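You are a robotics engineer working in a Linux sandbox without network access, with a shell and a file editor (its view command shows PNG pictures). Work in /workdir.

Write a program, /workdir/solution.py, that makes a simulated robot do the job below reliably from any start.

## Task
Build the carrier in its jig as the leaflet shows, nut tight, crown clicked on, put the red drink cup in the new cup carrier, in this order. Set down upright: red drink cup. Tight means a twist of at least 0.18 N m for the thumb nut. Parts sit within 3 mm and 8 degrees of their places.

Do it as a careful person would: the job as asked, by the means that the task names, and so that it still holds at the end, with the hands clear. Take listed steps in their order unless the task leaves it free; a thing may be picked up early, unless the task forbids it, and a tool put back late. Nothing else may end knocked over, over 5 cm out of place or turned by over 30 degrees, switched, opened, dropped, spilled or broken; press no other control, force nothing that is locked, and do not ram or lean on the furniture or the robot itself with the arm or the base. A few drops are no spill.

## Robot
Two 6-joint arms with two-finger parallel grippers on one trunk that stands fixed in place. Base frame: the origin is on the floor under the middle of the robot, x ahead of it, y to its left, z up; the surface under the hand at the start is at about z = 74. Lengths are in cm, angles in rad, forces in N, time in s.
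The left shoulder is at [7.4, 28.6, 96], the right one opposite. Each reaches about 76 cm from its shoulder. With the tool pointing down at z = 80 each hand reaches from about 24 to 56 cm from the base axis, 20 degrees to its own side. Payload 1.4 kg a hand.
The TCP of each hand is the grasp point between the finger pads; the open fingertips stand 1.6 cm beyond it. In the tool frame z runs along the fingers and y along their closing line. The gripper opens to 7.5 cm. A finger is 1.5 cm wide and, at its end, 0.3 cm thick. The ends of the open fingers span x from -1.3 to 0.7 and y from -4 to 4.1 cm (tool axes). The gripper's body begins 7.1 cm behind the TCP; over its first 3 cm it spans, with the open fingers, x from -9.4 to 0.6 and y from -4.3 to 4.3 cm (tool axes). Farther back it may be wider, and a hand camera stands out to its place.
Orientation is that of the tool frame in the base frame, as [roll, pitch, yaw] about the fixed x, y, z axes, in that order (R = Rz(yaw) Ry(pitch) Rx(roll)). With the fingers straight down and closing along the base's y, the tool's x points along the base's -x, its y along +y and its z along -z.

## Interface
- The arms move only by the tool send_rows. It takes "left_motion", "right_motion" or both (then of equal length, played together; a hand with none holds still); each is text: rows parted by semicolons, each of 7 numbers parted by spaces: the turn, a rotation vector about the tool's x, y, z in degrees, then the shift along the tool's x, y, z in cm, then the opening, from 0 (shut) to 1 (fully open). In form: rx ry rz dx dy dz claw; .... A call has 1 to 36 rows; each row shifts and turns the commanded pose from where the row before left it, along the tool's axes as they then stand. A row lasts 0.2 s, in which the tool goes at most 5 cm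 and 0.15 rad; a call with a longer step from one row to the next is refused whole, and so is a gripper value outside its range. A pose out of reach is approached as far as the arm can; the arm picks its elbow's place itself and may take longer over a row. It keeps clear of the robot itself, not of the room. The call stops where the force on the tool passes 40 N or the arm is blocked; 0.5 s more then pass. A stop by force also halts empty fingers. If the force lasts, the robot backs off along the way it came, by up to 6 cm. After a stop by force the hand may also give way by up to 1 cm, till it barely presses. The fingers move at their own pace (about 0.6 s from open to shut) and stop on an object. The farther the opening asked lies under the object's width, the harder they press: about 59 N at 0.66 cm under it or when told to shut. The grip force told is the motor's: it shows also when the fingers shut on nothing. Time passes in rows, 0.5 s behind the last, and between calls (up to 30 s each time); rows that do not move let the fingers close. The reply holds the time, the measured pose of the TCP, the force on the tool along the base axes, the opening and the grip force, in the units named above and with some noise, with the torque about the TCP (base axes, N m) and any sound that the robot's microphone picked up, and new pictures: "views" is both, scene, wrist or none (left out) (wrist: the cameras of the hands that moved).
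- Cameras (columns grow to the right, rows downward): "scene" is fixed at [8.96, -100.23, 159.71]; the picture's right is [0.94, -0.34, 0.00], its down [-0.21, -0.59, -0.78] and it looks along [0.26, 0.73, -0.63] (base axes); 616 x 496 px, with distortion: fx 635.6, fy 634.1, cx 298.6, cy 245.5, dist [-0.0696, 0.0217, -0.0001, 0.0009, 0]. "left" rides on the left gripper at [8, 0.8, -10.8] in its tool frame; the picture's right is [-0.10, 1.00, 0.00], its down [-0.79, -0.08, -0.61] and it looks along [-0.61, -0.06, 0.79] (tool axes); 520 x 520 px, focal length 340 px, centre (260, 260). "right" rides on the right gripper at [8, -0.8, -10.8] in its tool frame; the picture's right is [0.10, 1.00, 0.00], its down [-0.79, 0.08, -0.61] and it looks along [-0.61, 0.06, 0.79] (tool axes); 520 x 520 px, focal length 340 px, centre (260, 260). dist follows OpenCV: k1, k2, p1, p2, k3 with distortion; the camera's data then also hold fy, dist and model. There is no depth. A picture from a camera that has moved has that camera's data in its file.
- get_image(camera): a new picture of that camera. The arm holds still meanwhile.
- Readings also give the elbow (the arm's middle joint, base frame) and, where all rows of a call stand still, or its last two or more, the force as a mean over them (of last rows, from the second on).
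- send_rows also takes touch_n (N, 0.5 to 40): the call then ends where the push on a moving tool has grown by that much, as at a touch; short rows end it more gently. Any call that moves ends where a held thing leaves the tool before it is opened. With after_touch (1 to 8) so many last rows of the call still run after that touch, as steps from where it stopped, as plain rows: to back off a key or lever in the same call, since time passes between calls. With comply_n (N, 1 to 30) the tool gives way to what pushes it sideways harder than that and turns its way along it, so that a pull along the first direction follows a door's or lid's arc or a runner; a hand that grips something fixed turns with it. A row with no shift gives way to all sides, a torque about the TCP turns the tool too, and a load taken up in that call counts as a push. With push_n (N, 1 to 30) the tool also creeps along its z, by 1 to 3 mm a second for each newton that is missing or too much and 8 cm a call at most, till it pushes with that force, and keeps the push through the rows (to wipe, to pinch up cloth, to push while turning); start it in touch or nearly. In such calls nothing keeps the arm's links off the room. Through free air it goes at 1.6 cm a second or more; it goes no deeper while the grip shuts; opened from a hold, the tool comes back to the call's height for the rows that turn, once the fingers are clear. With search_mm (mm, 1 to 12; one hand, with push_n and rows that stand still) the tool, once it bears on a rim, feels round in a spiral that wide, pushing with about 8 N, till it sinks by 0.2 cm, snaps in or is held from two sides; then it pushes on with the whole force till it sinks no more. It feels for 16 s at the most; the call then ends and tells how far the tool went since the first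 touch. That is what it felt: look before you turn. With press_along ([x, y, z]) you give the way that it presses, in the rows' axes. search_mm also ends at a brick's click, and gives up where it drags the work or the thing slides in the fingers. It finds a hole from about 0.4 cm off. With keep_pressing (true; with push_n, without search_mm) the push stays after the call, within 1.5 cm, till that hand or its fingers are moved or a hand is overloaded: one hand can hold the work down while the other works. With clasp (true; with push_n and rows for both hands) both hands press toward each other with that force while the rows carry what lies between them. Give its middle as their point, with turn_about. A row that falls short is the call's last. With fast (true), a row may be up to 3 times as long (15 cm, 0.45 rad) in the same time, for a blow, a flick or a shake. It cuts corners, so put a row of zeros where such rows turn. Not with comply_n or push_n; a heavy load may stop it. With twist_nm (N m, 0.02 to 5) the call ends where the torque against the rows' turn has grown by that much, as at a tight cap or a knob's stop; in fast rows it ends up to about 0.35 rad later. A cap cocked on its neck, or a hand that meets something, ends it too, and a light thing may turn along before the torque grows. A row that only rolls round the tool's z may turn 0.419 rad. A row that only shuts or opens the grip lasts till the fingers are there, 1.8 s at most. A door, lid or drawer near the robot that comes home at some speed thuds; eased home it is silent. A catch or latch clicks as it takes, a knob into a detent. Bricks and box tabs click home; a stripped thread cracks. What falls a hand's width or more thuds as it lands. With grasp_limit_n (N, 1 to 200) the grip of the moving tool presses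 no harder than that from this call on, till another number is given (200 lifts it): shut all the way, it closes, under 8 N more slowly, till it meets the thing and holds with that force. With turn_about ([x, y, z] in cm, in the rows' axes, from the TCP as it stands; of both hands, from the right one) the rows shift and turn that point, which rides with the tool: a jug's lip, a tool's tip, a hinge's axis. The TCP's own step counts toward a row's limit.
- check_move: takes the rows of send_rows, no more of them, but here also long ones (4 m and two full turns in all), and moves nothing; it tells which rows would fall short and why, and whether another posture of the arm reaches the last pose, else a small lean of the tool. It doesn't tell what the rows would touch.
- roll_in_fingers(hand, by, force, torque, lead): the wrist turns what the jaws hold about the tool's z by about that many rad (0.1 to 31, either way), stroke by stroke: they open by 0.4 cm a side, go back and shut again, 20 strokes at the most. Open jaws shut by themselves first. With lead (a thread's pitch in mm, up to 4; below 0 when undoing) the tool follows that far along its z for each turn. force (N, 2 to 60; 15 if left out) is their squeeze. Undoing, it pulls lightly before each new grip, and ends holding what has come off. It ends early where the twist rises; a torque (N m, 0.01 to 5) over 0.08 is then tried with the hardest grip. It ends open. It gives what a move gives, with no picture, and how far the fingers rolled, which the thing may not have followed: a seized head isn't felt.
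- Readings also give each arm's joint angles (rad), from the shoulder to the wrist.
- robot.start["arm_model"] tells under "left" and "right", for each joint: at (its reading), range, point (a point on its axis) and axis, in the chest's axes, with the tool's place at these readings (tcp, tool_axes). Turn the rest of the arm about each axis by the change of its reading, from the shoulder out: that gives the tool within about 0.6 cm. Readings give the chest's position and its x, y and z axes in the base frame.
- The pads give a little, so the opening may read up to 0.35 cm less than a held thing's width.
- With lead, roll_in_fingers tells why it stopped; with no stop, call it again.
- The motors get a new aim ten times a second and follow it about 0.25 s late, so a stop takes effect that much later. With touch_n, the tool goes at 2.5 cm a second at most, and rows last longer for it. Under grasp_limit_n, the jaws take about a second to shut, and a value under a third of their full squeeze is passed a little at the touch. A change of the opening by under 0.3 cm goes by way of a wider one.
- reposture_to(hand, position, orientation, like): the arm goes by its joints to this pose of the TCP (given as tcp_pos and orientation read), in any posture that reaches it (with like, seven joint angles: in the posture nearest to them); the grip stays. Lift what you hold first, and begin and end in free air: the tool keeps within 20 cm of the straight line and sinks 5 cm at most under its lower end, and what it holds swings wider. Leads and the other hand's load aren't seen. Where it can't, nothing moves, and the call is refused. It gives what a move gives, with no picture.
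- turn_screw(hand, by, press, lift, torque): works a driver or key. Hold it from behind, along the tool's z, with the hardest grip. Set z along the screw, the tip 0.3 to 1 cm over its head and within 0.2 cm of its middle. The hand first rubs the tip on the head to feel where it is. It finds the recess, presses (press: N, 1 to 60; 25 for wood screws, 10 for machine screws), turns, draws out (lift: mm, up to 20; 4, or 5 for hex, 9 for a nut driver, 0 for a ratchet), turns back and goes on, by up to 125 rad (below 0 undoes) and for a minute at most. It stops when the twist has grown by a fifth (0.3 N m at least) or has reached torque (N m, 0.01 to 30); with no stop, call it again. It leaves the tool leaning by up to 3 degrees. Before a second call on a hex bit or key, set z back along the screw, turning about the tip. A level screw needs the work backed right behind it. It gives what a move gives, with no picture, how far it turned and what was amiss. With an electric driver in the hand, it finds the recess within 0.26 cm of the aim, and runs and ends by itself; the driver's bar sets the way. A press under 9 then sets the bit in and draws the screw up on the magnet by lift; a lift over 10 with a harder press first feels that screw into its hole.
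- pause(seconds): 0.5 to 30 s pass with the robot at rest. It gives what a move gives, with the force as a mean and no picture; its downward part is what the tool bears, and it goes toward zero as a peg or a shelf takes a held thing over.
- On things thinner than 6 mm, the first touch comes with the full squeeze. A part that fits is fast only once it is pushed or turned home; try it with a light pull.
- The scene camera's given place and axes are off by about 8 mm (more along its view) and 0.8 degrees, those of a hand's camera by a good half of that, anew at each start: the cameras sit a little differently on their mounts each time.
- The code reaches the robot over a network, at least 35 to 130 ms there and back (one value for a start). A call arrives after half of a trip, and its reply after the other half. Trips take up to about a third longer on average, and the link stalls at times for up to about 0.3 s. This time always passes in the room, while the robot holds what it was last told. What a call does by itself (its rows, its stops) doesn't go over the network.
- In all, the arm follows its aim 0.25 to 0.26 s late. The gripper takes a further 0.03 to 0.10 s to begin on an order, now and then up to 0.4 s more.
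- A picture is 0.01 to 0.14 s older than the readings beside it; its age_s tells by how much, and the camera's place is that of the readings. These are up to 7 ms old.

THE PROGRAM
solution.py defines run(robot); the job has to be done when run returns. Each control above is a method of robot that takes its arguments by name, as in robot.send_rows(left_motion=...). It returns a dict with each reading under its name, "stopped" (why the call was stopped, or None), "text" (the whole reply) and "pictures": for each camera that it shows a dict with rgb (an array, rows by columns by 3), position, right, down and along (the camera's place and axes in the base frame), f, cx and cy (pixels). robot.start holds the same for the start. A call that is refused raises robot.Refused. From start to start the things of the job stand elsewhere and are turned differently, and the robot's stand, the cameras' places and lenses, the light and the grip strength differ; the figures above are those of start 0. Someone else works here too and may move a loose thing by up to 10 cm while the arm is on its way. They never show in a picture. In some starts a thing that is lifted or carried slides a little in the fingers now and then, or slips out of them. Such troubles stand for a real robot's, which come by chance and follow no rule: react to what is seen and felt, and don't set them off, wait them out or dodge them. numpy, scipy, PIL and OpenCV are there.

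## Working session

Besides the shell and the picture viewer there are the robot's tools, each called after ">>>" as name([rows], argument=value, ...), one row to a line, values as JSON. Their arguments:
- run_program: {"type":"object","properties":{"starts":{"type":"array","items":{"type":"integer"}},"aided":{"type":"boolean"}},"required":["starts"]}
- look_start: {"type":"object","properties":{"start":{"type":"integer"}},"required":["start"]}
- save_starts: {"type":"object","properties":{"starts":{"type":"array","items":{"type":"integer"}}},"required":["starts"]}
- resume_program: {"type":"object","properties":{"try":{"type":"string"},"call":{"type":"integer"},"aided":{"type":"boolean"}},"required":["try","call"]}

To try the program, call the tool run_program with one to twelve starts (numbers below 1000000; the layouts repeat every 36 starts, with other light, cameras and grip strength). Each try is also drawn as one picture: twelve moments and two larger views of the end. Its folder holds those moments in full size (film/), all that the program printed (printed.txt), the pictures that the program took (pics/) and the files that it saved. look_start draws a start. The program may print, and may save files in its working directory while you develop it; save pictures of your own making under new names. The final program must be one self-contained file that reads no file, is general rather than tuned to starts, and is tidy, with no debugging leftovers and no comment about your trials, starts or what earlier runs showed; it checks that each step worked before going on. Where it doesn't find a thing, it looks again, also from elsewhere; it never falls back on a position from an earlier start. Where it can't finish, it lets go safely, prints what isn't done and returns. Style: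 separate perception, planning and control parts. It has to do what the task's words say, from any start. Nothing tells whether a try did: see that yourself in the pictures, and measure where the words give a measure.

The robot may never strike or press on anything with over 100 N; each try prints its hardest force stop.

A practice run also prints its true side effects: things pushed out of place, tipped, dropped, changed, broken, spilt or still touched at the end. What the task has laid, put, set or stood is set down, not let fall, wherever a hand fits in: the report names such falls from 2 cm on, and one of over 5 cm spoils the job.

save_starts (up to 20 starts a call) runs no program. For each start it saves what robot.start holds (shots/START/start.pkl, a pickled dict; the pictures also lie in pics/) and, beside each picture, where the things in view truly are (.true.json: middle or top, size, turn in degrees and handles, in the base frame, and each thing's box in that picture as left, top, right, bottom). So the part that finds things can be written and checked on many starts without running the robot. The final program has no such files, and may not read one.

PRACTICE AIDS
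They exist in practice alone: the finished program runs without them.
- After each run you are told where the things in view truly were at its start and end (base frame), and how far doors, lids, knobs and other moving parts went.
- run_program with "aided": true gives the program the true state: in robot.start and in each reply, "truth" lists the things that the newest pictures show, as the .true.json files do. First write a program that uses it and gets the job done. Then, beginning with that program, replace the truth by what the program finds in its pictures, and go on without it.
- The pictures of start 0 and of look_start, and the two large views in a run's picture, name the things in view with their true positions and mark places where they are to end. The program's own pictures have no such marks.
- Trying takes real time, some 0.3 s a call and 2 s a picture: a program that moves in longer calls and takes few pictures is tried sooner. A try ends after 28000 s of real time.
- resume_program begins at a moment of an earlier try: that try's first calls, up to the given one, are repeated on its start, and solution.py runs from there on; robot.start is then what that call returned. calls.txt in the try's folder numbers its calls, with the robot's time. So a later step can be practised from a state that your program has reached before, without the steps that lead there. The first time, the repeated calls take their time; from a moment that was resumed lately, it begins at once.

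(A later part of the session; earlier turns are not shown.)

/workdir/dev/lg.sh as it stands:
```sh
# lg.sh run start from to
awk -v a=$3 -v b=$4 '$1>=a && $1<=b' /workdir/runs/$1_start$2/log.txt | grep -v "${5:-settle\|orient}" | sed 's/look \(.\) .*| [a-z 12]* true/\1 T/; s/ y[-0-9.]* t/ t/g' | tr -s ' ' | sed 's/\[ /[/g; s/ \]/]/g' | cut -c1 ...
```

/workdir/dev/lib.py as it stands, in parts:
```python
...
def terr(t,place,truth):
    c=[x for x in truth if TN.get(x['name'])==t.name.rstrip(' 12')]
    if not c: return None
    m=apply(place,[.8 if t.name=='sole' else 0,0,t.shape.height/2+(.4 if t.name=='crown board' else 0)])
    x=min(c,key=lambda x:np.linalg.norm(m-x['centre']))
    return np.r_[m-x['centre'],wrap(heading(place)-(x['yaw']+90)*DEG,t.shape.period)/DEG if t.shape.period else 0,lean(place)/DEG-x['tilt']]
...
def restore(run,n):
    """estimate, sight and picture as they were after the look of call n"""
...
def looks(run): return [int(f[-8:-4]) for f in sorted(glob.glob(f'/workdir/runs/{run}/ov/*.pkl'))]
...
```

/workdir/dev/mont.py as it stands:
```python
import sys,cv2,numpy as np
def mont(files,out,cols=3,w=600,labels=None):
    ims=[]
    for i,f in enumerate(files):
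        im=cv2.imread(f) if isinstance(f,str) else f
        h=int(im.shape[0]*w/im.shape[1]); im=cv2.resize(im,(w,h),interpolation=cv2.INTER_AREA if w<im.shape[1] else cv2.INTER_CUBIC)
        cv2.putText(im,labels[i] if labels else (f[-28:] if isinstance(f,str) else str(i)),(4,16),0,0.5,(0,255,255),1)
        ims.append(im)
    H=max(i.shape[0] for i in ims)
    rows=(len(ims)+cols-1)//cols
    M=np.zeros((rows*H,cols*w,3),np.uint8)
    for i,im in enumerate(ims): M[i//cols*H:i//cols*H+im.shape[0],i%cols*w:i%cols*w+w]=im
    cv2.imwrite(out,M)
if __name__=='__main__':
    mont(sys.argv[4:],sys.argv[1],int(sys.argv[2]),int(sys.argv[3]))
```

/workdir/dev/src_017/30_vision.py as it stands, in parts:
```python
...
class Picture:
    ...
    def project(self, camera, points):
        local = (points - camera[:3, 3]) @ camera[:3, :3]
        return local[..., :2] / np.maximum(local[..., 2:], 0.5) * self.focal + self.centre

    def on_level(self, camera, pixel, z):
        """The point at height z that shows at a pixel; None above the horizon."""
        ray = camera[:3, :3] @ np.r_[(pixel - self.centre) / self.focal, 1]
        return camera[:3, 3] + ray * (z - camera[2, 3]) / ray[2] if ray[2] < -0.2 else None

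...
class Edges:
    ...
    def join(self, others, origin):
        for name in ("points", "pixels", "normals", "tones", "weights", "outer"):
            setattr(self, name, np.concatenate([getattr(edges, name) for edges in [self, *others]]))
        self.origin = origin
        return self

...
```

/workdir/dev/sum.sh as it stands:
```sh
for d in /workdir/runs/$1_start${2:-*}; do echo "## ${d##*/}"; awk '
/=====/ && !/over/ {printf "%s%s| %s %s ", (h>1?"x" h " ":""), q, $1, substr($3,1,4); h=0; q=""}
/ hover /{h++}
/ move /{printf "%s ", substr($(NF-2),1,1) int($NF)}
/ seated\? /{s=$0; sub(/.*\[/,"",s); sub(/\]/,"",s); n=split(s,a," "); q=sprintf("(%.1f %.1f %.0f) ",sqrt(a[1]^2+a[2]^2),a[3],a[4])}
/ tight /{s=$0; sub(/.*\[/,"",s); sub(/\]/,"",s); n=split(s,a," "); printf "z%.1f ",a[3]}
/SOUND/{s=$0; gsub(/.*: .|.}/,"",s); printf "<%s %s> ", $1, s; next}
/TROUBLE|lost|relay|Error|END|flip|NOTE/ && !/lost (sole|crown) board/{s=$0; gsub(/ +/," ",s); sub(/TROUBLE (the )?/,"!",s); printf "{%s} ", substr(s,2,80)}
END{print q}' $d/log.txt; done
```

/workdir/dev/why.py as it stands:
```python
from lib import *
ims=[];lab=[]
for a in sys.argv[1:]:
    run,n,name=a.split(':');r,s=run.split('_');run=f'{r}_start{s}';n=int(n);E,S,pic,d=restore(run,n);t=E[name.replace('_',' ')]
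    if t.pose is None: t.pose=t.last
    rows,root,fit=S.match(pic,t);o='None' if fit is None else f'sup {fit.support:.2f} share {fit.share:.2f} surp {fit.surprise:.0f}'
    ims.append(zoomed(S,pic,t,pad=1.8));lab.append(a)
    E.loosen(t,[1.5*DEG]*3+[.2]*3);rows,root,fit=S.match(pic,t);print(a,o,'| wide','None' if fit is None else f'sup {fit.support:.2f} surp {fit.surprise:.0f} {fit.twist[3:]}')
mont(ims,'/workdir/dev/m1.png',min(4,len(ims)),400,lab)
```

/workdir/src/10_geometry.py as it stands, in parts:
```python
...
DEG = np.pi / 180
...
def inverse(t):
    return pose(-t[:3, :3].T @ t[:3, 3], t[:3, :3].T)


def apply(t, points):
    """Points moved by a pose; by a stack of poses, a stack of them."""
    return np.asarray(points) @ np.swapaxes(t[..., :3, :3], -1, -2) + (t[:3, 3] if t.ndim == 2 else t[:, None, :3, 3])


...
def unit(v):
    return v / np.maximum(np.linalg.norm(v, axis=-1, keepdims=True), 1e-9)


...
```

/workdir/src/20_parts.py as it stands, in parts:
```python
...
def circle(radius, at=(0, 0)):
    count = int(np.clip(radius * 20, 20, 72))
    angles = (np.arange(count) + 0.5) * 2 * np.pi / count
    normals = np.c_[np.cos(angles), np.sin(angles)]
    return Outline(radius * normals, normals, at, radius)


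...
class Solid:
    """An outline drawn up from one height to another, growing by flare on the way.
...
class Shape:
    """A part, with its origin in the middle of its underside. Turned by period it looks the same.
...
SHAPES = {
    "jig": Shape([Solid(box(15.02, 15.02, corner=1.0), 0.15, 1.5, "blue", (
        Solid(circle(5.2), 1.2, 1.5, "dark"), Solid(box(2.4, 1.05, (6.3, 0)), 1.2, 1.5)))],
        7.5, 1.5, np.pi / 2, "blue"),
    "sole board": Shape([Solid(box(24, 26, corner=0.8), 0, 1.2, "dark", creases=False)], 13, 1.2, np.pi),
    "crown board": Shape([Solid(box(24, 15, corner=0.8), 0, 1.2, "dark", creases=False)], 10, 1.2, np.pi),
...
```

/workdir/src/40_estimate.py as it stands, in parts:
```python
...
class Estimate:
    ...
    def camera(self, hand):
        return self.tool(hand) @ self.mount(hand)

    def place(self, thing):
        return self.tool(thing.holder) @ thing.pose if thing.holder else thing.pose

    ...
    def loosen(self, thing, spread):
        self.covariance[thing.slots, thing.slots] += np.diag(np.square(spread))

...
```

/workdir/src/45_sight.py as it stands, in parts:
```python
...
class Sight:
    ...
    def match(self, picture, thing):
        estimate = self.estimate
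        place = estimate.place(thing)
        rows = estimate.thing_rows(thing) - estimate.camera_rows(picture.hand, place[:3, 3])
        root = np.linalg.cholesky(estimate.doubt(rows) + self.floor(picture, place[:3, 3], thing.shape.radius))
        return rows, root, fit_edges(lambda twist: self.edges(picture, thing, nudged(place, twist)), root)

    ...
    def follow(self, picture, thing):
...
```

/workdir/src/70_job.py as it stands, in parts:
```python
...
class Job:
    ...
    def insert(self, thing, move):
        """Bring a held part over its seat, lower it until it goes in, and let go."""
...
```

```bash
cd /workdir; bash dev/sum.sh 021 | fold -w 220; bash dev/lg.sh 021 26 28 122 | head -120
```

```text
## 021_start18
| 20 sole l28 {132 !sole does not go in} r13 {149 lost magnet 1} {150 !row 6 steps farther than a row can; nothing moved} r13 x12 (0.5 0.4 0) | 199 ball l28 {202 lost magnet 1} {206 lost washer} (1.0 0.2 0) | 236 magn {2
36 flip right 97.6 175.6 [29.74 -9.99 75.88]} {239 !magnet 1 is not as it was} r13 {261 !magnet 1 sits badly in the fingers} r3 x3 (1.2 -0.2 1) | 346 magn r13 {351 !magnet 2 is not as it was} r28 {389 !magnet 2 sits badl
y in the fingers} r8 {421 !magnet 2 sits badly in the fingers} {452 !no grip stands the magnet 2 up} {454 !no grip stands the magnet 2 up} {456 !no grip stands the magnet 2 up} {458 !no grip stands the magnet 2 up} {460 
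!no grip stands the magnet 2 up} {462 !no grip stands the magnet 2 up} {464 !no grip stands the magnet 2 up} {466 !no grip stands the magnet 2 up} {468 !no grip stands the magnet 2 up} {470 !no grip stands the magnet 2 u
p} {472 !no grip stands the magnet 2 up} {474 !no grip stands the magnet 2 up} {476 !no grip stands the magnet 2 up} {479 END clock 807 real 759} (1.9 7.3 92) 
## 021_start26
| 28 sole l33 x8 (0.1 0.7 0) | 122 ball {122 relay left [29. 4. 74.] 3.73 None} <161 thud, thud> {164 !no grip brings the ballast to its place} r28 {205 lost ballast} {205 !ballast is not as it was} {253 !ballast is nowh
ere to be seen} {301 !ballast is nowhere to be seen} {349 !ballast is nowhere to be seen} {397 !ballast is nowhere to be seen} {411 !no grip brings the ballast to its place} {453 !ballast is nowhere to be seen} {495 !no 
grip brings the ballast to its place} {541 !ballast is nowhere to be seen} {581 !no grip brings the ballast to its place} {623 !no grip brings the ballast to its place} {671 !ballast is nowhere to be seen} {719 !ballast 
is nowhere to be seen} {767 !ballast is nowhere to be seen} {770 END clock 1597 real 1406} (64.1 -1.1 6) 
## 021_start3
| 20 sole l3 (0.6 0.6 0) | 53 ball l3 (0.7 0.5 0) | 93 magn l2 {100 !magnet 1 is not as it was} l2 {111 !magnet 1 is not as it was} l7 (0.7 0.2 1) | 147 magn l27 {167 !magnet 2 sits badly in the fingers} r8 {199 !magnet 
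2 sits badly in the fingers} r3 {231 !magnet 2 sits badly in the fingers} {256 !no grip stands the magnet 2 up} {258 !no grip stands the magnet 2 up} {260 !no grip stands the magnet 2 up} {262 !no grip stands the magnet 
2 up} {264 !no grip stands the magnet 2 up} {266 !no grip stands the magnet 2 up} {268 !no grip stands the magnet 2 up} {270 !no grip stands the magnet 2 up} {272 !no grip stands the magnet 2 up} {274 !no grip stands the
 magnet 2 up} {276 !no grip stands the magnet 2 up} {278 !no grip stands the magnet 2 up} {280 !no grip stands the magnet 2 up} {283 END clock 460 real 425} (5.5 12.6 101) 
## 021_start30
| 22 sole l13 (0.3 0.4 0) | 56 ball l3 {96 lost magnet 1} (0.8 0.5 1) | 96 magn l3 (0.2 -0.9 1) | 130 magn l3 (1.2 -0.5 1) | 167 shel l8 (1.5 -0.7 0) | 201 wash l13 (0.7 2.3 0) | 243 nut {243 flip right 90.02 12.02 [ 33.
5 -15.58 76.1 ]} l18 (2.2 9.2 1) | 305 tigh z-0.5 | 565 crow r25 {584 !crown is not as it was} r29 {588 !a pose is out of reach} r37 x2 (0.7 1.3 0) | 648 clic <653 snap> (0.2 0.2 0) | 657 cup l33 {697 END clock 1174 real
 1308} (1.0 0.3 2) 
 28 look r nut 
 28 ===== sole clock 59 real 53
 28 seated? sole [53.41 346.87 -0.08] 0.05 10.67
 28 seated? sole [53.41 346.87 -0.08] 0.05 10.67
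 28 move sole left 3.57 33.0
 31 l T [6.1 34.4 3.7] t0 est [6.08 34.53 3.74] t0.0
 33 l T [6.1 34.4 3.7] t0 est [6.07 34.52 3.75] t0.0
 35 l T [6.1 34.4 3.7] t0 est [6.06 34.52 3.75] t0.0
 39 creep [0.61 0.23 1.99]
 41 l T [6.1 34.4 3.7] t0 est [6.03 34.53 3.75] t0.1
 41 before grip [-1.1 -1.34 0.36] [-1.3 0.3 2.]
 42 gripped 2.11 [-1.9 0.5 3.6]
 43 l T [6.2 34.2 3.8] t0 est [6.04 34.4 3.78] t1.3
 45 l T [5.4 34.2 4.3] t3 est [5.11 34.39 4.33] t1.6
 47 l T [1.3 -0.6 8.6] t1 est [1.11 -0.5 8.67] t0.9
 49 l T [0.6 0.2 4.3] t2 est [0.42 0.21 4.36] t1.2
 49 ===== over sole clock 99 real 94
 51 l T [1.3 -0.2 5.4] t1 est [1.13 -0.12 5.47] t0.7
 55 creep [0.51 1.03 -0.22]
 55 hover [0.51 1.03 5.28] [-1.6 0.1 1.3]
 57 l T [1.1 0.1 4.2] t1 est [0.85 0.1 4.22] t0.1
 57 pressed [0.51 0.95 4.68] [-5. 3.4 5.5]
 59 l T [1.3 -0.2 5.5] t1 est [1.05 -0.11 5.53] t0.5
 63 creep [-0.35 0.4 2.08]
 63 hover [-0.35 0.4 7.58] [1. -1.5 -1.2]
 65 l T [1.8 -0.3 4.1] t1 est [1.56 -0.24 4.14] t2.2
 65 pressed [8.51 -2.75 3.61] [0. -0.8 4.9]
 67 l T [0.7 0.2 4.5] t2 est [0.51 0.27 4.53] t0.9
 71 creep [0.93 -1.37 -0.22]
 76 creep [1.35 0.12 0.25]
 76 hover [1.35 0.12 5.75] [5.8 -4.8 -0.6]
 78 l T [1.3 -0.1 4.1] t0 est [1.09 -0.02 4.17] t1.0
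 78 pressed [3.27 -0.47 4.05] [-0.9 0.3 3.1]
 80 l T [0.8 0.2 4.3] t2 est [0.61 0.22 4.32] t0.5
 84 creep [0.4 0.98 -0.47]
 84 hover [0.93 1.66 5.03] [0.7 0. 2.4]
 86 l T [1.1 0. 4.2] t1 est [0.84 0.1 4.22] t0.2
 86 pressed [0.48 1.01 4.67] [-4.7 2.3 3.5]
 88 l T [1.2 -0.1 5.7] t1 est [0.99 -0.07 5.76] t0.5
 92 creep [-0.09 1.41 1.17]
 92 hover [-1.13 1.23 6.67] [-4.2 3.5 0.3]
 94 l T [1.2 0. 4.1] t1 est [0.97 0. 4.19] t0.6
 94 pressed [1.98 -0.14 4.31] [-2.2 1. 1.2]
 96 l T [1.2 0. 5.] t1 est [0.95 0. 5.08] t0.4
 100 creep [-0.71 0.31 0.6]
 100 hover [0.33 -0.35 6.1] [-4. 3.3 1.4]
 102 l T [1.5 -0.6 4.1] t1 est [1.28 -0.53 4.18] t1.4
 102 pressed [5.23 -5.6 4.19] [0.9 -0.4 4.3]
 104 l T [0.7 0.1 4.5] t2 est [0.49 0.14 4.51] t0.5
 108 creep [-1.21 0.15 -3.16]
 108 hover [-1.57 1.51 2.34] [0.4 -1.6 1.]
 110 l T [0.9 0. 3.9] t1 est [0.7 0.03 3.92] t0.2
 110 pressed [-0.99 0.22 1.74] [-1.2 1.3 1.5]
 112 l T [1. -0.1 4.9] t1 est [0.76 -0.02 4.92] t0.2
 116 creep [-0.87 1.04 0.54]
 116 hover [-1.59 -0.35 6.04] [3. -0.6 -1.7]
 118 l T [0.9 -0.1 3.8] t1 est [0.69 0. 3.86] t0.6
 118 pressed [-0.87 0.15 1.04] [-2.3 1.2 3.4]
 122 l T [0.9 0. 3.8] t0 est [0.8 0.01 3.82] t0.0
 122 seated? sole [-0.05 0.04 0.71] 0.08 0.48
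 122 ===== ballast clock 195 real 182
 122 seated? ballast [-58.43 362.85 -4.25] 0.04 10.97
 122 seated? ballast [-58.43 362.85 -4.25] 0.04 10.97
 122 relay left [29. 4. 74.] 3.73 None
```

```bash
cd /workdir; grep -l "search_mm" runs/*/solution.py dev/*.py dev/scr/* 2>/dev/null; ls dev/scr; cat dev/ex.py; bash dev/lg.sh 021 18 42 135 | grep -v creep | head -60
```

```text
runs/006_start5/solution.py
dev/exp_control.py
near.py
nutviews.py
roll1.py
roll2.py
steps.py
views.py
import numpy as np,pickle,cv2,sys
from kin0 import *
np.set_printoptions(precision=2,suppress=True,linewidth=170)
def Rof(o): return Rot.from_euler('xyz',o).as_matrix()
class Rec:
    def __init__(s,robot):
        s.r=robot;s.start=robot.start;s.f=open('rec.pkl','wb');s.save('start',{},robot.start);s.last=robot.start;s.Refused=robot.Refused
    def save(s,n,k,r):
        d=dict(r); d['pictures']={c:{**{a:b for a,b in p.items() if a!='rgb'},'png':cv2.imencode('.png',p['rgb'])[1]} for c,p in r.get('pictures',{}).items()}
        pickle.dump((n,k,d),s.f);s.f.flush()
    def __getattr__(s,n):
        def f(**k):
            r=getattr(s.r,n)(**k);s.save(n,k,r)
            if n not in('check_move','get_image'): s.last=r
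            return r
        return f
def load(run):
    out=[];f=open(f'/workdir/runs/{run}/rec.pkl','rb')
    while True:
        try: n,k,d=pickle.load(f)
        except EOFError: break
        for p in d['pictures'].values(): p['rgb']=cv2.imdecode(p.pop('png'),1)
        out.append((n,k,d))
    return out
class Arm:
    def __init__(s,robot,h):
        s.r=robot;s.h=h;s.p=np.array(robot.start[h+'_tcp_pos']);s.R=Rof(robot.start[h+'_orientation']);s.g=1
        s.k=Kin(robot.start,h); s.q=s.k.q0.copy()
        s.cam=np.array([8,.8 if h=='left' else -.8,-10.8])
    def ok(s,p,R):
        q,e=s.k.ik(np.array(p,float),R,s.q)
        return e<.02 and q[2]>.35 and (q>s.k.lim[:,0]+.03).all() and (q<s.k.lim[:,1]-.03).all()
    def move(s,p,R=None,views='wrist',step=3,g=None,wait=1,**k):
        p=np.array(p,float); R=s.R if R is None else R
        if g is not None: s.g=g
        rv=logm(s.R.T@R)
        n=int(max(np.linalg.norm(p-s.p)/step,np.linalg.norm(rv)/0.12))+1
        for i in range(1,n+1):
            if not s.ok(s.p+(p-s.p)*i/n,s.R@rotm(rv*i/n)): print('UNREACH',p,i,n); return None
        rows=[];Rc=s.R
        for i in range(n):
            d=Rc.T@(p-s.p)/n
            rows.append(' '.join('%.4f'%v for v in [*np.degrees(rv/n),*d,s.g]))
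            Rc=Rc@rotm(rv/n)
        rows+=['0 0 0 0 0 0 %f'%s.g]*wait
        r=s.r.send_rows(**{s.h+'_motion':';'.join(rows)},views=views,**k)
        s.p=p;s.R=R;s.q=s.k.ik(p,R,s.q)[0]
        s.rep(r)
        return r
    def rep(s,r):
        Rm=Rof(r[s.h+'_orientation'])
        print(s.h[0],'cmd',s.p,'err',np.array(r[s.h+'_tcp_pos'])-s.p,np.degrees(logm(Rm@s.R.T)),'dq',np.degrees(np.array(r[s.h+'_joint angles'])[J]-s.q),'F',r[s.h+'_force'],'w',r[s.h+'_width'],r['stopped'] or '',[k for k in r if 'out of' in k or 'sound' in k])
    def view(s,O,D,yaw,pitch,ang=18,**k):
        R=ori(yaw,pitch); a=np.radians(ang)
        d=R@np.array([-np.sin(a),0,np.cos(a)])
        p=np.array(O)-D*d-R@s.cam
        if p[2]<83: print('LOW',p); return
        return s.move(p,R,**k)
 42 l T [0.5 -0.2 5.] t2 est [0.28 -0.14 5.07] t0.8
 42 ===== over sole clock 88 real 88
 44 l T [0.8 0.1 4.5] t2 est [0.58 0.19 4.52] t0.7
 48 hover [0.44 -0.38 7.39] [4.2 -3.2 -1.4]
 50 l T [1. 0. 4.1] t1 est [0.76 0.05 4.18] t0.1
 50 pressed [-0.47 0.44 4.29] [-1.6 -0.7 5.9]
 52 l T [0.8 0.1 4.2] t2 est [0.64 0.15 4.33] t0.6
 56 hover [0.16 0.82 8.21] [1.9 -2.4 -0.4]
 58 l T [1.1 0.1 4.2] t1 est [0.85 0.12 4.22] t0.2
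 58 pressed [0.62 1.22 4.68] [-2.2 0.3 5.2]
 60 l T [0.7 0.3 4.3] t2 est [0.53 0.33 4.37] t0.8
 64 hover [1.51 -0.12 6.92] [1.1 -1.1 -1.5]
 66 l T [1.3 -0.1 4.2] t1 est [1.06 -0.09 4.22] t0.6
 66 pressed [2.86 -1.1 4.62] [0.4 -1.2 4.9]
 68 l T [0.8 0.2 4.5] t2 est [0.58 0.28 4.57] t1.2
 72 hover [1.19 -0.27 4.46] [5.9 -5.5 -1.2]
 74 l T [1.3 -0.1 4.1] t0 est [1.11 -0.06 4.2] t0.9
 74 pressed [3.43 -0.82 4.4] [-2.6 1.2 4.7]
 76 l T [0.7 0.3 4.4] t2 est [0.51 0.39 4.45] t1.0
 85 hover [-0.66 -0.61 5.98] [1.1 0.2 0.6]
 87 l T [0.9 -0.1 4.1] t1 est [0.7 -0.04 4.12] t0.8
 87 pressed [-0.7 -0.25 3.63] [-1.1 -1. 8.3]
 89 l T [0.8 -0.1 4.7] t2 est [0.62 -0.08 4.75] t0.5
 93 hover [0.8 -0.24 5.76] [-2. 0.6 3.6]
 95 l T [1.2 -0.1 4.2] t1 est [0.98 -0.06 4.23] t0.4
 95 pressed [1.89 -0.79 4.79] [-5.5 3.3 4.8]
 97 l T [1.1 0. 5.2] t1 est [0.91 0.03 5.31] t0.6
 101 hover [0.07 1.18 4.53] [-3.6 4.1 0.7]
 103 l T [1.1 0. 4.2] t1 est [0.87 0.09 4.22] t0.4
 103 pressed [0.87 0.75 4.67] [-2.8 1.3 5.5]
 105 l T [0.9 0.2 4.8] t2 est [0.65 0.21 4.85] t0.8
 109 hover [-0.75 -1.5 8.48] [-1. 1.3 0.3]
 111 l T [1.2 -0.3 4.2] t1 est [0.99 -0.28 4.23] t0.8
 111 pressed [2.22 -2.97 4.67] [-0.6 -0.1 2.]
 113 l T [0.6 0.1 4.3] t2 est [0.45 0.11 4.37] t1.0
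 117 hover [1.57 0.3 9.87] [0.8 -0.6 0.]
 119 l T [1.3 -0.1 4.2] t1 est [1.07 -0.06 4.23] t0.3
 119 pressed [2.78 -0.73 4.8] [0. -0.2 5.6]
 121 l T [1. 0.2 4.5] t2 est [0.75 0.21 4.61] t0.2
 130 hover [-2.71 1.18 3.98] [-5.4 4.3 0.2]
 132 l T [0.8 -0.1 3.9] t1 est [0.62 -0.06 3.93] t0.3
 132 pressed [-1.72 -0.71 1.78] [-1.3 0.7 3.1]
 132 TROUBLE the sole does not go in
```

```bash
cd /workdir; grep -n -B6 -A6 "search_mm" dev/exp_control.py | cut -c1-200 | head -60; cut -c1-250 runs/006_start5/printed.txt | grep -n -i "search\|felt\|sank\|spiral" | head -20
```

```text
38-    for z in (78,77,76,75,74,73,72,71,73,75,77,80): a.go(K.solve(pose([30,5,z],pointing(-.8,0))),f'z{z}',hold=2)
39-    r=a.go(K.solve(pose([30,5,72],pointing(-.8,0))),'touch',n=12,touch_n=5);print(r['text'])
40-    r=a.send([a.c]*3,'zero');print(r['text'])
41-    print(robot.check_move(left_motion='0 0 0 0 0 90 0')['text'])
42-    r=a.send([a.c]*5,'push',push_n=10);print(r['text'])
43-    r=a.send([a.c]*3,'zero')
44:    r=a.send([a.c]*5,'search',push_n=10,search_mm=4);print(r['text'])
45-    r=a.send([a.c]*3,'zero')
46-    r=a.go(K.solve(pose([30,5,78],pointing(-.8,0))),'up')
47-    T=pose([30,5,86],pointing(-.8,0))
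48-    r=robot.reposture_to(hand='left',position=list(T[:3,3]),orientation=list(Rotation.from_matrix(T[:3,:3]).as_euler('xyz')));a.c=K.solve(T);a.rd(r,'repost');print(r['text'])
49-    r=a.send([a.c]*3,'zero')
50-    for g in (1,.5,.45,.4,.39,.2,.1,.05,0):
123:search   t86.8 q-c [-0.13 -5.6  -0.06  4.31 -0.27 -0.3 ] moved [-0.17 -0.92  1.49 -1.72 -0.06 -0.8 ] tau [ 0.41 -3.   -1.14  0.54 -0.15  0.02] z 75.53 F [-1.5, 0.0, 9.5] 
```

```bash
cd /workdir; cut -c1-420 runs/006_start5/printed.txt | sed -n '100,150p' | grep -v "joint angles\|elbow\|chest\|right_\|torque\|width\|grip_force"
```

```text
clock: 68.9
left_tcp_pos: [30.2, 4.6, 75.52]
left_orientation: [-3.138, 0.004, 2.349]
left_force: [-0.8, 1.7, 7.8]
left_mean force: [-0.37, 0.4, 4.2]
left joints allow a turn about the tool's z of: [2.094, -2.094]
zero     t70.0 q-c [ 0.05 -4.68 -1.55  6.03 -0.22  0.51] moved [0. 0. 0. 0. 0. 0.] tau [-0.45 -2.38 -0.51  0.79  0.19 -0.03] z 75.52 F [-0.5, 2.3, 8.3] 
search   t86.8 q-c [-0.13 -5.6  -0.06  4.31 -0.27 -0.3 ] moved [-0.17 -0.92  1.49 -1.72 -0.06 -0.8 ] tau [ 0.41 -3.   -1.14  0.54 -0.15  0.02] z 75.53 F [-1.5, 0.0, 9.5] 
clock: 86.8
left_tcp_pos: [30.25, 4.73, 75.53]
left_orientation: [-3.136, 0.023, 2.337]
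left_force: [-1.5, 0.0, 9.5]
left_mean force: [-0.67, 0.1, 9.73]
left joints allow a turn about the tool's z of: [2.094, -2.094]
the left tool went since the first touch: [-0.01, 0.03, -0.01]
zero     t87.9 q-c [-0.13 -5.6  -0.06  4.31 -0.27 -0.3 ] moved [0. 0. 0. 0. 0. 0.] tau [ 0.58 -3.07 -0.87  0.81 -0.26  0.07] z 75.53 F [-2.6, 0.3, 10.3] 
up       t89.3 q-c [-0.24 -0.64  0.24  1.12 -0.27 -0.41] moved [-0.11 -3.5  -1.26  6.82  0.   -0.11] tau [ 0.39  0.55  0.33 -0.09 -0.21  0.07] z 78.39 F [-1.1, -0.6, -1.8] 
repost   t90.1 q-c [-0.01  0.64  0.89 -3.4  -0.27 -0.41] moved [ 0.23 -6.88 -6.3  10.6   0.    0.  ] tau [ 0.19 -0.16 -0.32 -0.25 -0.13  0.03] z 85.11 F [0.1, -0.9, 0.0] 
clock: 90.1
```

```bash
cd /workdir; python3 dev/why.py 021_18:50:sole 021_18:44:sole 021_26:57:sole 021_26:118:sole
```

```text
021_18:50:sole sup 0.84 share 0.68 surp 0 | wide sup 0.85 surp 0 [-0. -0.  0.]
021_18:44:sole sup 0.86 share 0.68 surp 0 | wide sup 0.85 surp 0 [-0.01 -0.    0.01]
021_26:57:sole sup 0.92 share 0.66 surp 0 | wide sup 0.92 surp 0 [-0.  0.  0.]
021_26:118:sole sup 0.92 share 0.66 surp 0 | wide sup 0.94 surp 0 [ 0.01 -0.   -0.  ]
```

View /workdir/dev/m1.png

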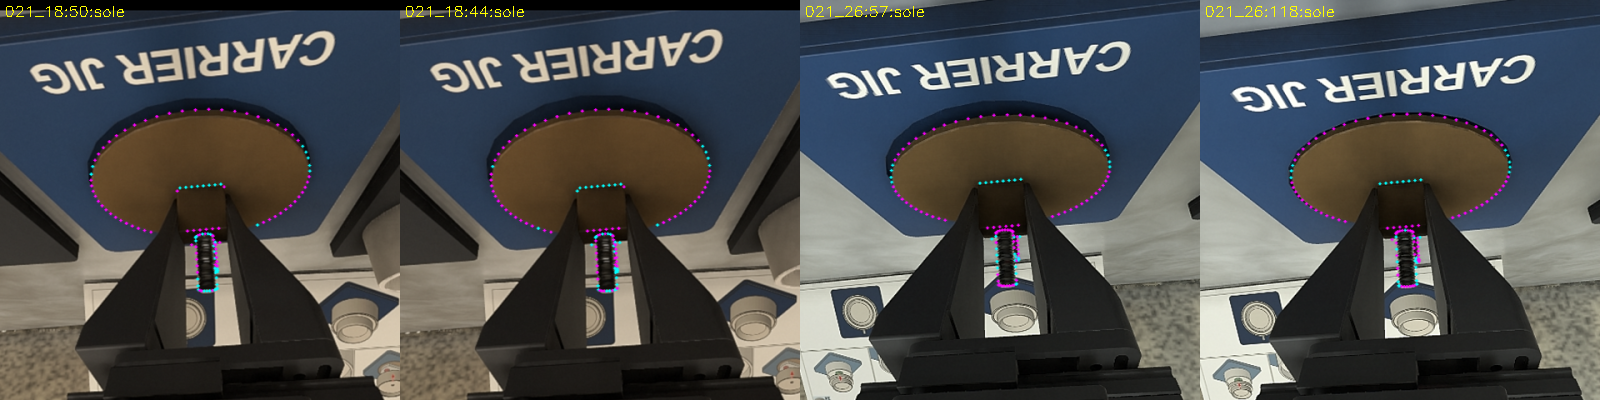

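```bash
cd /workdir; cat > dev/t_sole.py <<'E'
from lib import *
ims=[];lab=[]
for a in sys.argv[1:]:
    run,n=a.split(':');r,s=run.split('_');run=f'{r}_start{s}';n=int(n);E,S,pic,d=restore(run,n);t=E['sole']
    P=E.place(t);cam=E.camera(pic.hand);eye=apply(inverse(P),cam[:3,3]);w=unit(eye*[1,1,0])
    for sg in (1,):
        c=pic.project(cam,apply(P,sg*5*w+.3*Z));z=7;W,H=520,260
        M=np.array([[z,0,W/2-z*c[0]],[0,z,H/2-z*c[1]]])
        im=cv2.warpAffine(np.clip(pic.rgb[...,::-1]*1.8,0,255).astype(np.uint8),M,(W,H),flags=cv2.INTER_CUBIC)
        for zz,col in ((0,(0,0,255)),(.27,(255,0,255)),(.4,(0,255,0))):
            for p in pic.project(cam,apply(P,np.c_[circle(5.0).points,np.full(72,zz)]))@M[:,:2].T+M[:,2]: cv2.circle(im,tuple(np.round(p).astype(int)),2,col,-1)
        cv2.putText(im,f'{a} el {np.degrees(np.arctan2(eye[2],np.hypot(*eye[:2])-5)):.0f}',(5,20),0,.6,(0,255,255),1);ims.append(im)
cv2.imwrite('/workdir/dev/m1.png',np.vstack([np.hstack(ims[i:i+3]) for i in range(0,len(ims),3)]))
E
python3 dev/t_sole.py 021_18:50 021_26:57 021_26:41 021_26:35 021_3:41 021_3:32 2>&1 | tail -3; ls runs/021_start3/ov | head -40 | tr '\n' ' '
```

```text
    S=pickle.load(open(f'/workdir/runs/{run}/ov/{n:04d}.pkl','rb'));E=Estimate(st);vars(E).update(S['est'])
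                  ~~~~^^^^^^^^^^^^^^^^^^^^^^^^^^^^^^^^^^^^^^^^^^^^
FileNotFoundError: [Errno 2] No such file or directory: '/workdir/runs/021_start3/ov/0032.pkl'
0005.jpg 0005.pkl 0007.jpg 0007.pkl 0009.jpg 0009.pkl 0011.jpg 0011.pkl 0014.jpg 0014.pkl 0016.jpg 0016.pkl 0018.jpg 0018.pkl 0020.jpg 0020.pkl 0023.jpg 0023.pkl 0025.jpg 0025.pkl 0027.jpg 0027.pkl 0033.jpg 0033.pkl 0035.jpg 0035.pkl 0037.jpg 0037.pkl 0039.jpg 0039.pkl 0041.jpg 0041.pkl 0043.jpg 0043.pkl 0049.jpg 0049.pkl 0053.jpg 0053.pkl 0055.jpg 0055.pkl 
```

```bash
cd /workdir; python3 dev/t_sole.py 021_18:50 021_26:57 021_26:41 021_26:35 021_3:41 021_3:33 2>&1 | tail -3
```

```text
(no output)
```

View /workdir/dev/m1.png

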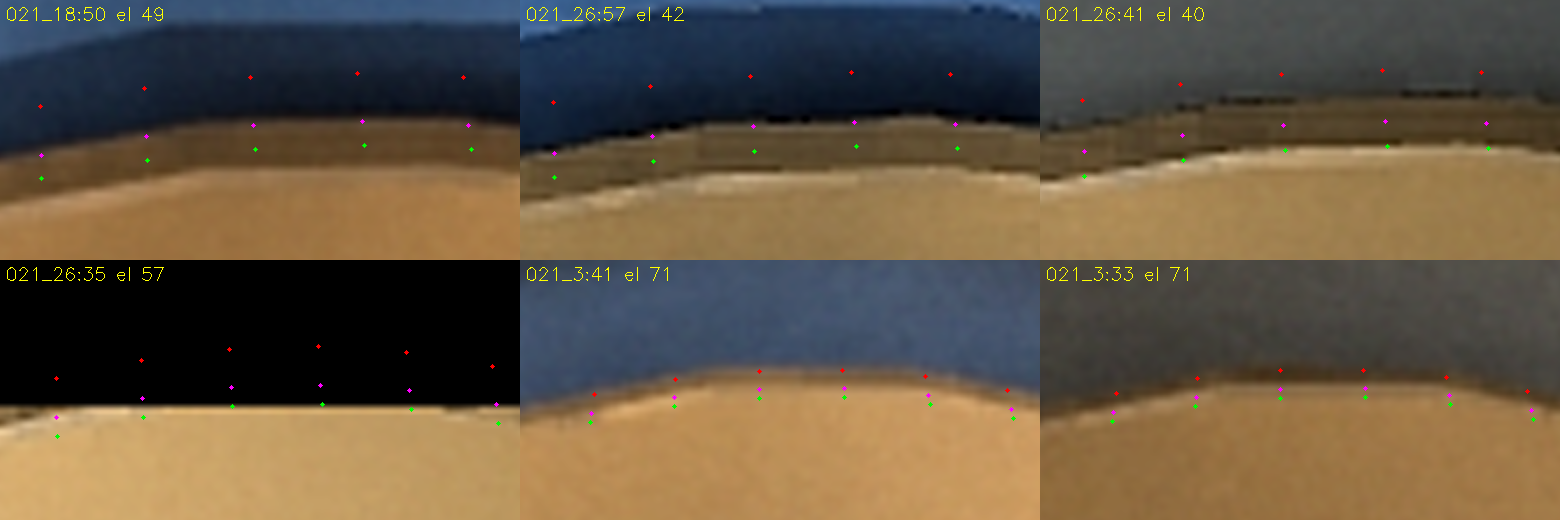

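```bash
cd /workdir; cat > dev/t_bias.py <<'E'
from lib import *
def test(name,shapes,runs):
  for run,lo,hi in runs:
    res={k:[] for k in shapes}
    for n in [n for n in looks(run) if lo<=n<=hi]:
        for k,sh in shapes.items():
            E,S,pic,d=restore(run,n);t=E[name];t.shape=sh
            if t.pose is None: continue
            E.loosen(t,[1*DEG]*3+[.12]*3)
            for _ in range(2): S.follow(pic,E['jig']);ok=S.follow(pic,t)
            tr=d['truth'];tr=[x for v in tr.values() for x in (v if isinstance(v,list) else [v])] if isinstance(tr,dict) else tr
            a,b=terr(t,E.place(t),tr),terr(E['jig'],E['jig'].pose,tr)
            if a is not None and b is not None: res[k].append(np.r_[(a-b)[:3]*10,(a-b)[3],S.match(pic,t)[2].support])
    print(run,lo,hi,' | '.join(f'{k} {np.mean(v,0)} sd {np.std(v,0)[:2]}' for k,v in res.items()))
if __name__=='__main__':
    old=SHAPES['sole'];mk=lambda s:Shape([s]+old.solids[1:],5.0,5.1,2*np.pi,'brown')
    test('sole',dict(old=old,new=mk(Solid(circle(5.03),.15,.4,'brown'))),[('021_start18',42,80),('021_start26',49,90),('021_start26',31,41),('021_start3',39,49),('021_start30',42,52),('021_start30',56,56),('021_start30',25,36),('021_start18',174,199)])
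E
python3 dev/t_bias.py
```

```text
021_start18 42 80 old [-2.07  0.47  1.07  0.13  0.83] sd [0.3  0.26] | new [-1.05  0.38  0.54  0.04  0.86] sd [0.32 0.25]
021_start26 49 90 old [-2.16  0.5   0.9   0.06  0.91] sd [0.31 0.34] | new [-0.96  0.39  0.39  0.    0.91] sd [0.33 0.34]
021_start26 31 41 old [-0.56  1.27  1.01 -0.3   0.89] sd [0.38 0.08] | new [-0.53  1.27  0.95 -0.3   0.9 ] sd [0.24 0.05]
021_start3 39 49 old [0.33 0.43 0.43 0.08 0.85] sd [0.24 0.3 ] | new [0.14 0.46 0.42 0.14 0.83] sd [0.33 0.3 ]
021_start30 42 52 old [-1.29  0.23  1.15 -0.15  0.8 ] sd [0.36 0.17] | new [-0.79  0.18  0.84 -0.17  0.85] sd [0.34 0.17]
021_start30 56 56 old [-0.65  0.02  0.37 -0.21  0.95] sd [0. 0.] | new [-0.63  0.02  0.25 -0.21  0.96] sd [0. 0.]
021_start30 25 36 old [ 3.23  1.47  2.66 -0.39  0.87] sd [0.17 0.02] | new [ 3.14  1.44  2.58 -0.42  0.87] sd [0.22 0.07]
021_start18 174 199 old [-0.87 -0.09  0.98  0.06  0.81] sd [0.82 0.31] | new [-0.75 -0.06  0.74  0.14  0.81] sd [0.39 0.33]
```

```bash
cd /workdir; bash dev/lg.sh 021 3 93 125 | head -30; cat dev/ov.py; python3 dev/ov.py 021_start3 96 98 99 
```

```text
 93 l T [-0.1 -0.1 2.1] t0 est [-0.11 -0.08 2.15] t0.2
 93 seated? ballast [-0.6 -0.44 0.48] 0.49 0.17
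 93 ===== magnet 1 clock 166 real 164
 93 seated? magnet 1 [181.45 -360.92 -15.93] 0.16 0.0
 93 seated? magnet 1 [181.45 -360.92 -15.93] 0.16 0.0
 93 move magnet 1 left 1.86 2.0
 95 review [(np.float64(1.83), np.float64(1.0))]
 95 l T [-17.6 33.5 1.] t0 est [-17.78 33.64 1.03] t0.0
 97 review [(np.float64(1.87), np.float64(1.0)), (np.float64(1.45), np.float64(-0.0))]
 97 l T [-17.6 33.5 1.] t0 est [-17.78 33.64 1.03] t0.0
 99 l T [-17.6 33.5 1.] t0 est [-17.78 33.64 1.03] t0.0
 100 l T [-17.6 33.5 1.] t0 est [-17.78 33.64 1.03] t0.0
 100 TROUBLE the magnet 1 is not as it was
 104 l T [-17.6 33.5 1.] t0 est [-17.82 33.58 1.39] t0.1
 104 seated? magnet 1 [182.06 -360.25 -12.29] 0.2 0.0
 104 seated? magnet 1 [182.06 -360.25 -12.29] 0.2 0.0
 104 move magnet 1 left 1.82 2.0
 106 review [(np.float64(1.78), np.float64(1.0))]
 106 l T [-17.6 33.5 1.] t0 est [-17.74 33.64 1.02] t0.3
 108 review [(np.float64(1.85), np.float64(1.0))]
 108 l T [-17.6 33.5 1.] t0 est [-17.75 33.64 1.03] t0.0
 110 l T [-17.6 33.5 1.] t0 est [-17.75 33.64 1.03] t0.0
 111 l T [-17.6 33.5 1.] t0 est [-17.75 33.64 1.03] t0.0
 111 TROUBLE the magnet 1 is not as it was
 115 l T [-17.6 33.5 1.] t0 est [-17.83 33.59 1.44] t0.1
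 115 seated? magnet 1 [182.21 -360.24 -11.76] 0.32 0.0
 115 seated? magnet 1 [182.21 -360.24 -11.76] 0.32 0.0
 115 move magnet 1 left 2.59 7.0
 117 review [(np.float64(1.82), np.float64(1.0))]
 117 l T [-17.6 33.5 1.] t0 est [-17.78 33.62 1.14] t0.1
import sys,glob
from mont import mont
run=sys.argv[1];a=sys.argv[2:]
fs=sorted(glob.glob(f'/workdir/runs/{run}/ov/*.jpg'));n=lambda f:int(f[-8:-4])
sel=[]
for x in a:
    if '-' in x: lo,hi=map(int,x.split('-'));sel+=[f for f in fs if lo<=n(f)<=hi]
    else: sel+=[f for f in fs if n(f)==int(x)]
c=min(len(sel),4 if len(sel)>6 or len(sel)==4 else 3)
mont(sel,'/workdir/dev/m1.png',c,520 if c<4 else 480,[str(n(f)) for f in sel])
```

```bash
cd /workdir; python3 dev/ov.py 021_start3 95 97 99
```

```text
(no output)
```

View /workdir/dev/m1.png

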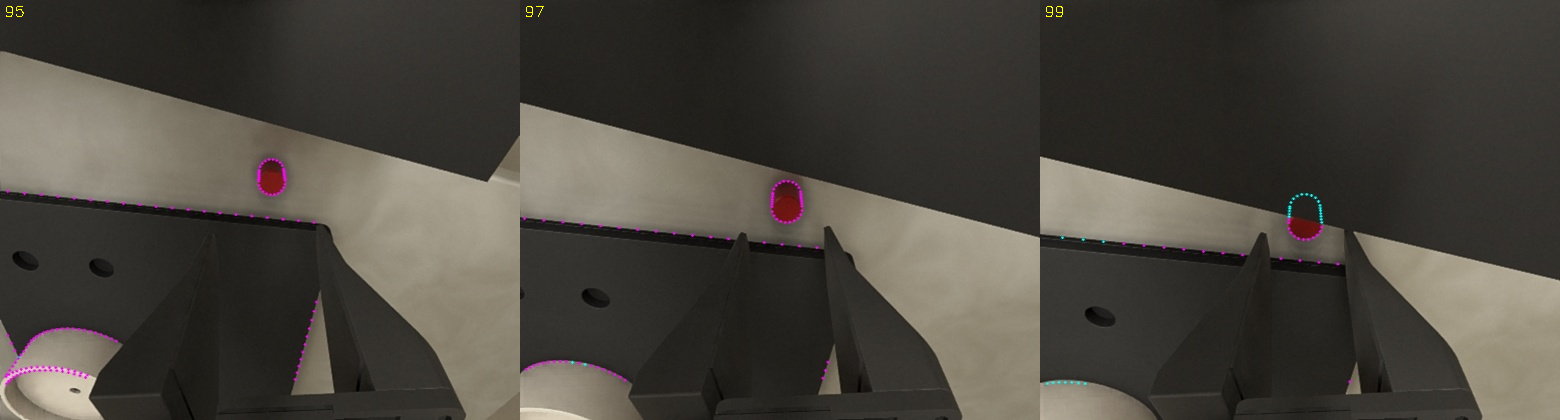

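```bash
cd /workdir; cat > /tmp/e.py <<'E'
import sys;sys.path.insert(0,'/workdir/dev')
from lib import *
A=[];b=[]
for n,pts in ((95,[(0,51),(485,181)]),(97,[(0,103),(520,236)]),(99,[(0,157),(520,279)])):
    E,S,pic,d=restore('021_start3',n);cam=E.camera('left');print(cam[:3,3])
    for p in pts:
        r=cam[:3,:3]@np.r_[(np.array(p)-pic.centre)/pic.focal,1]
        print('  ',[pic.on_level(cam,np.array(p,float),z) for z in (81.7,85.1)])
        A.append([r[2],-r[0]]);b.append(r[2]*cam[0,3]-r[0]*cam[2,3])
print(np.linalg.lstsq(np.array(A),np.array(b),rcond=None)[:2])
E
python3 /tmp/e.py
```

```text
[13.6  36.61 95.19]
   [array([16.81, 28.05, 81.7 ]), array([16.  , 30.21, 85.1 ])]
   [array([16.75, 46.86, 81.7 ]), array([15.96, 44.28, 85.1 ])]
[13.57 36.75 91.91]
   [array([17.33, 30.15, 81.7 ]), array([16.08, 32.35, 85.1 ])]
   [array([17.28, 47.03, 81.7 ]), array([16.04, 43.61, 85.1 ])]
[13.56 36.82 90.02]
   [array([17.98, 31.26, 81.7 ]), array([16.18, 33.53, 85.1 ])]
   [array([17.98, 46.34, 81.7 ]), array([16.17, 42.45, 85.1 ])]
(array([15.83, 85.75]), array([0.]))
```

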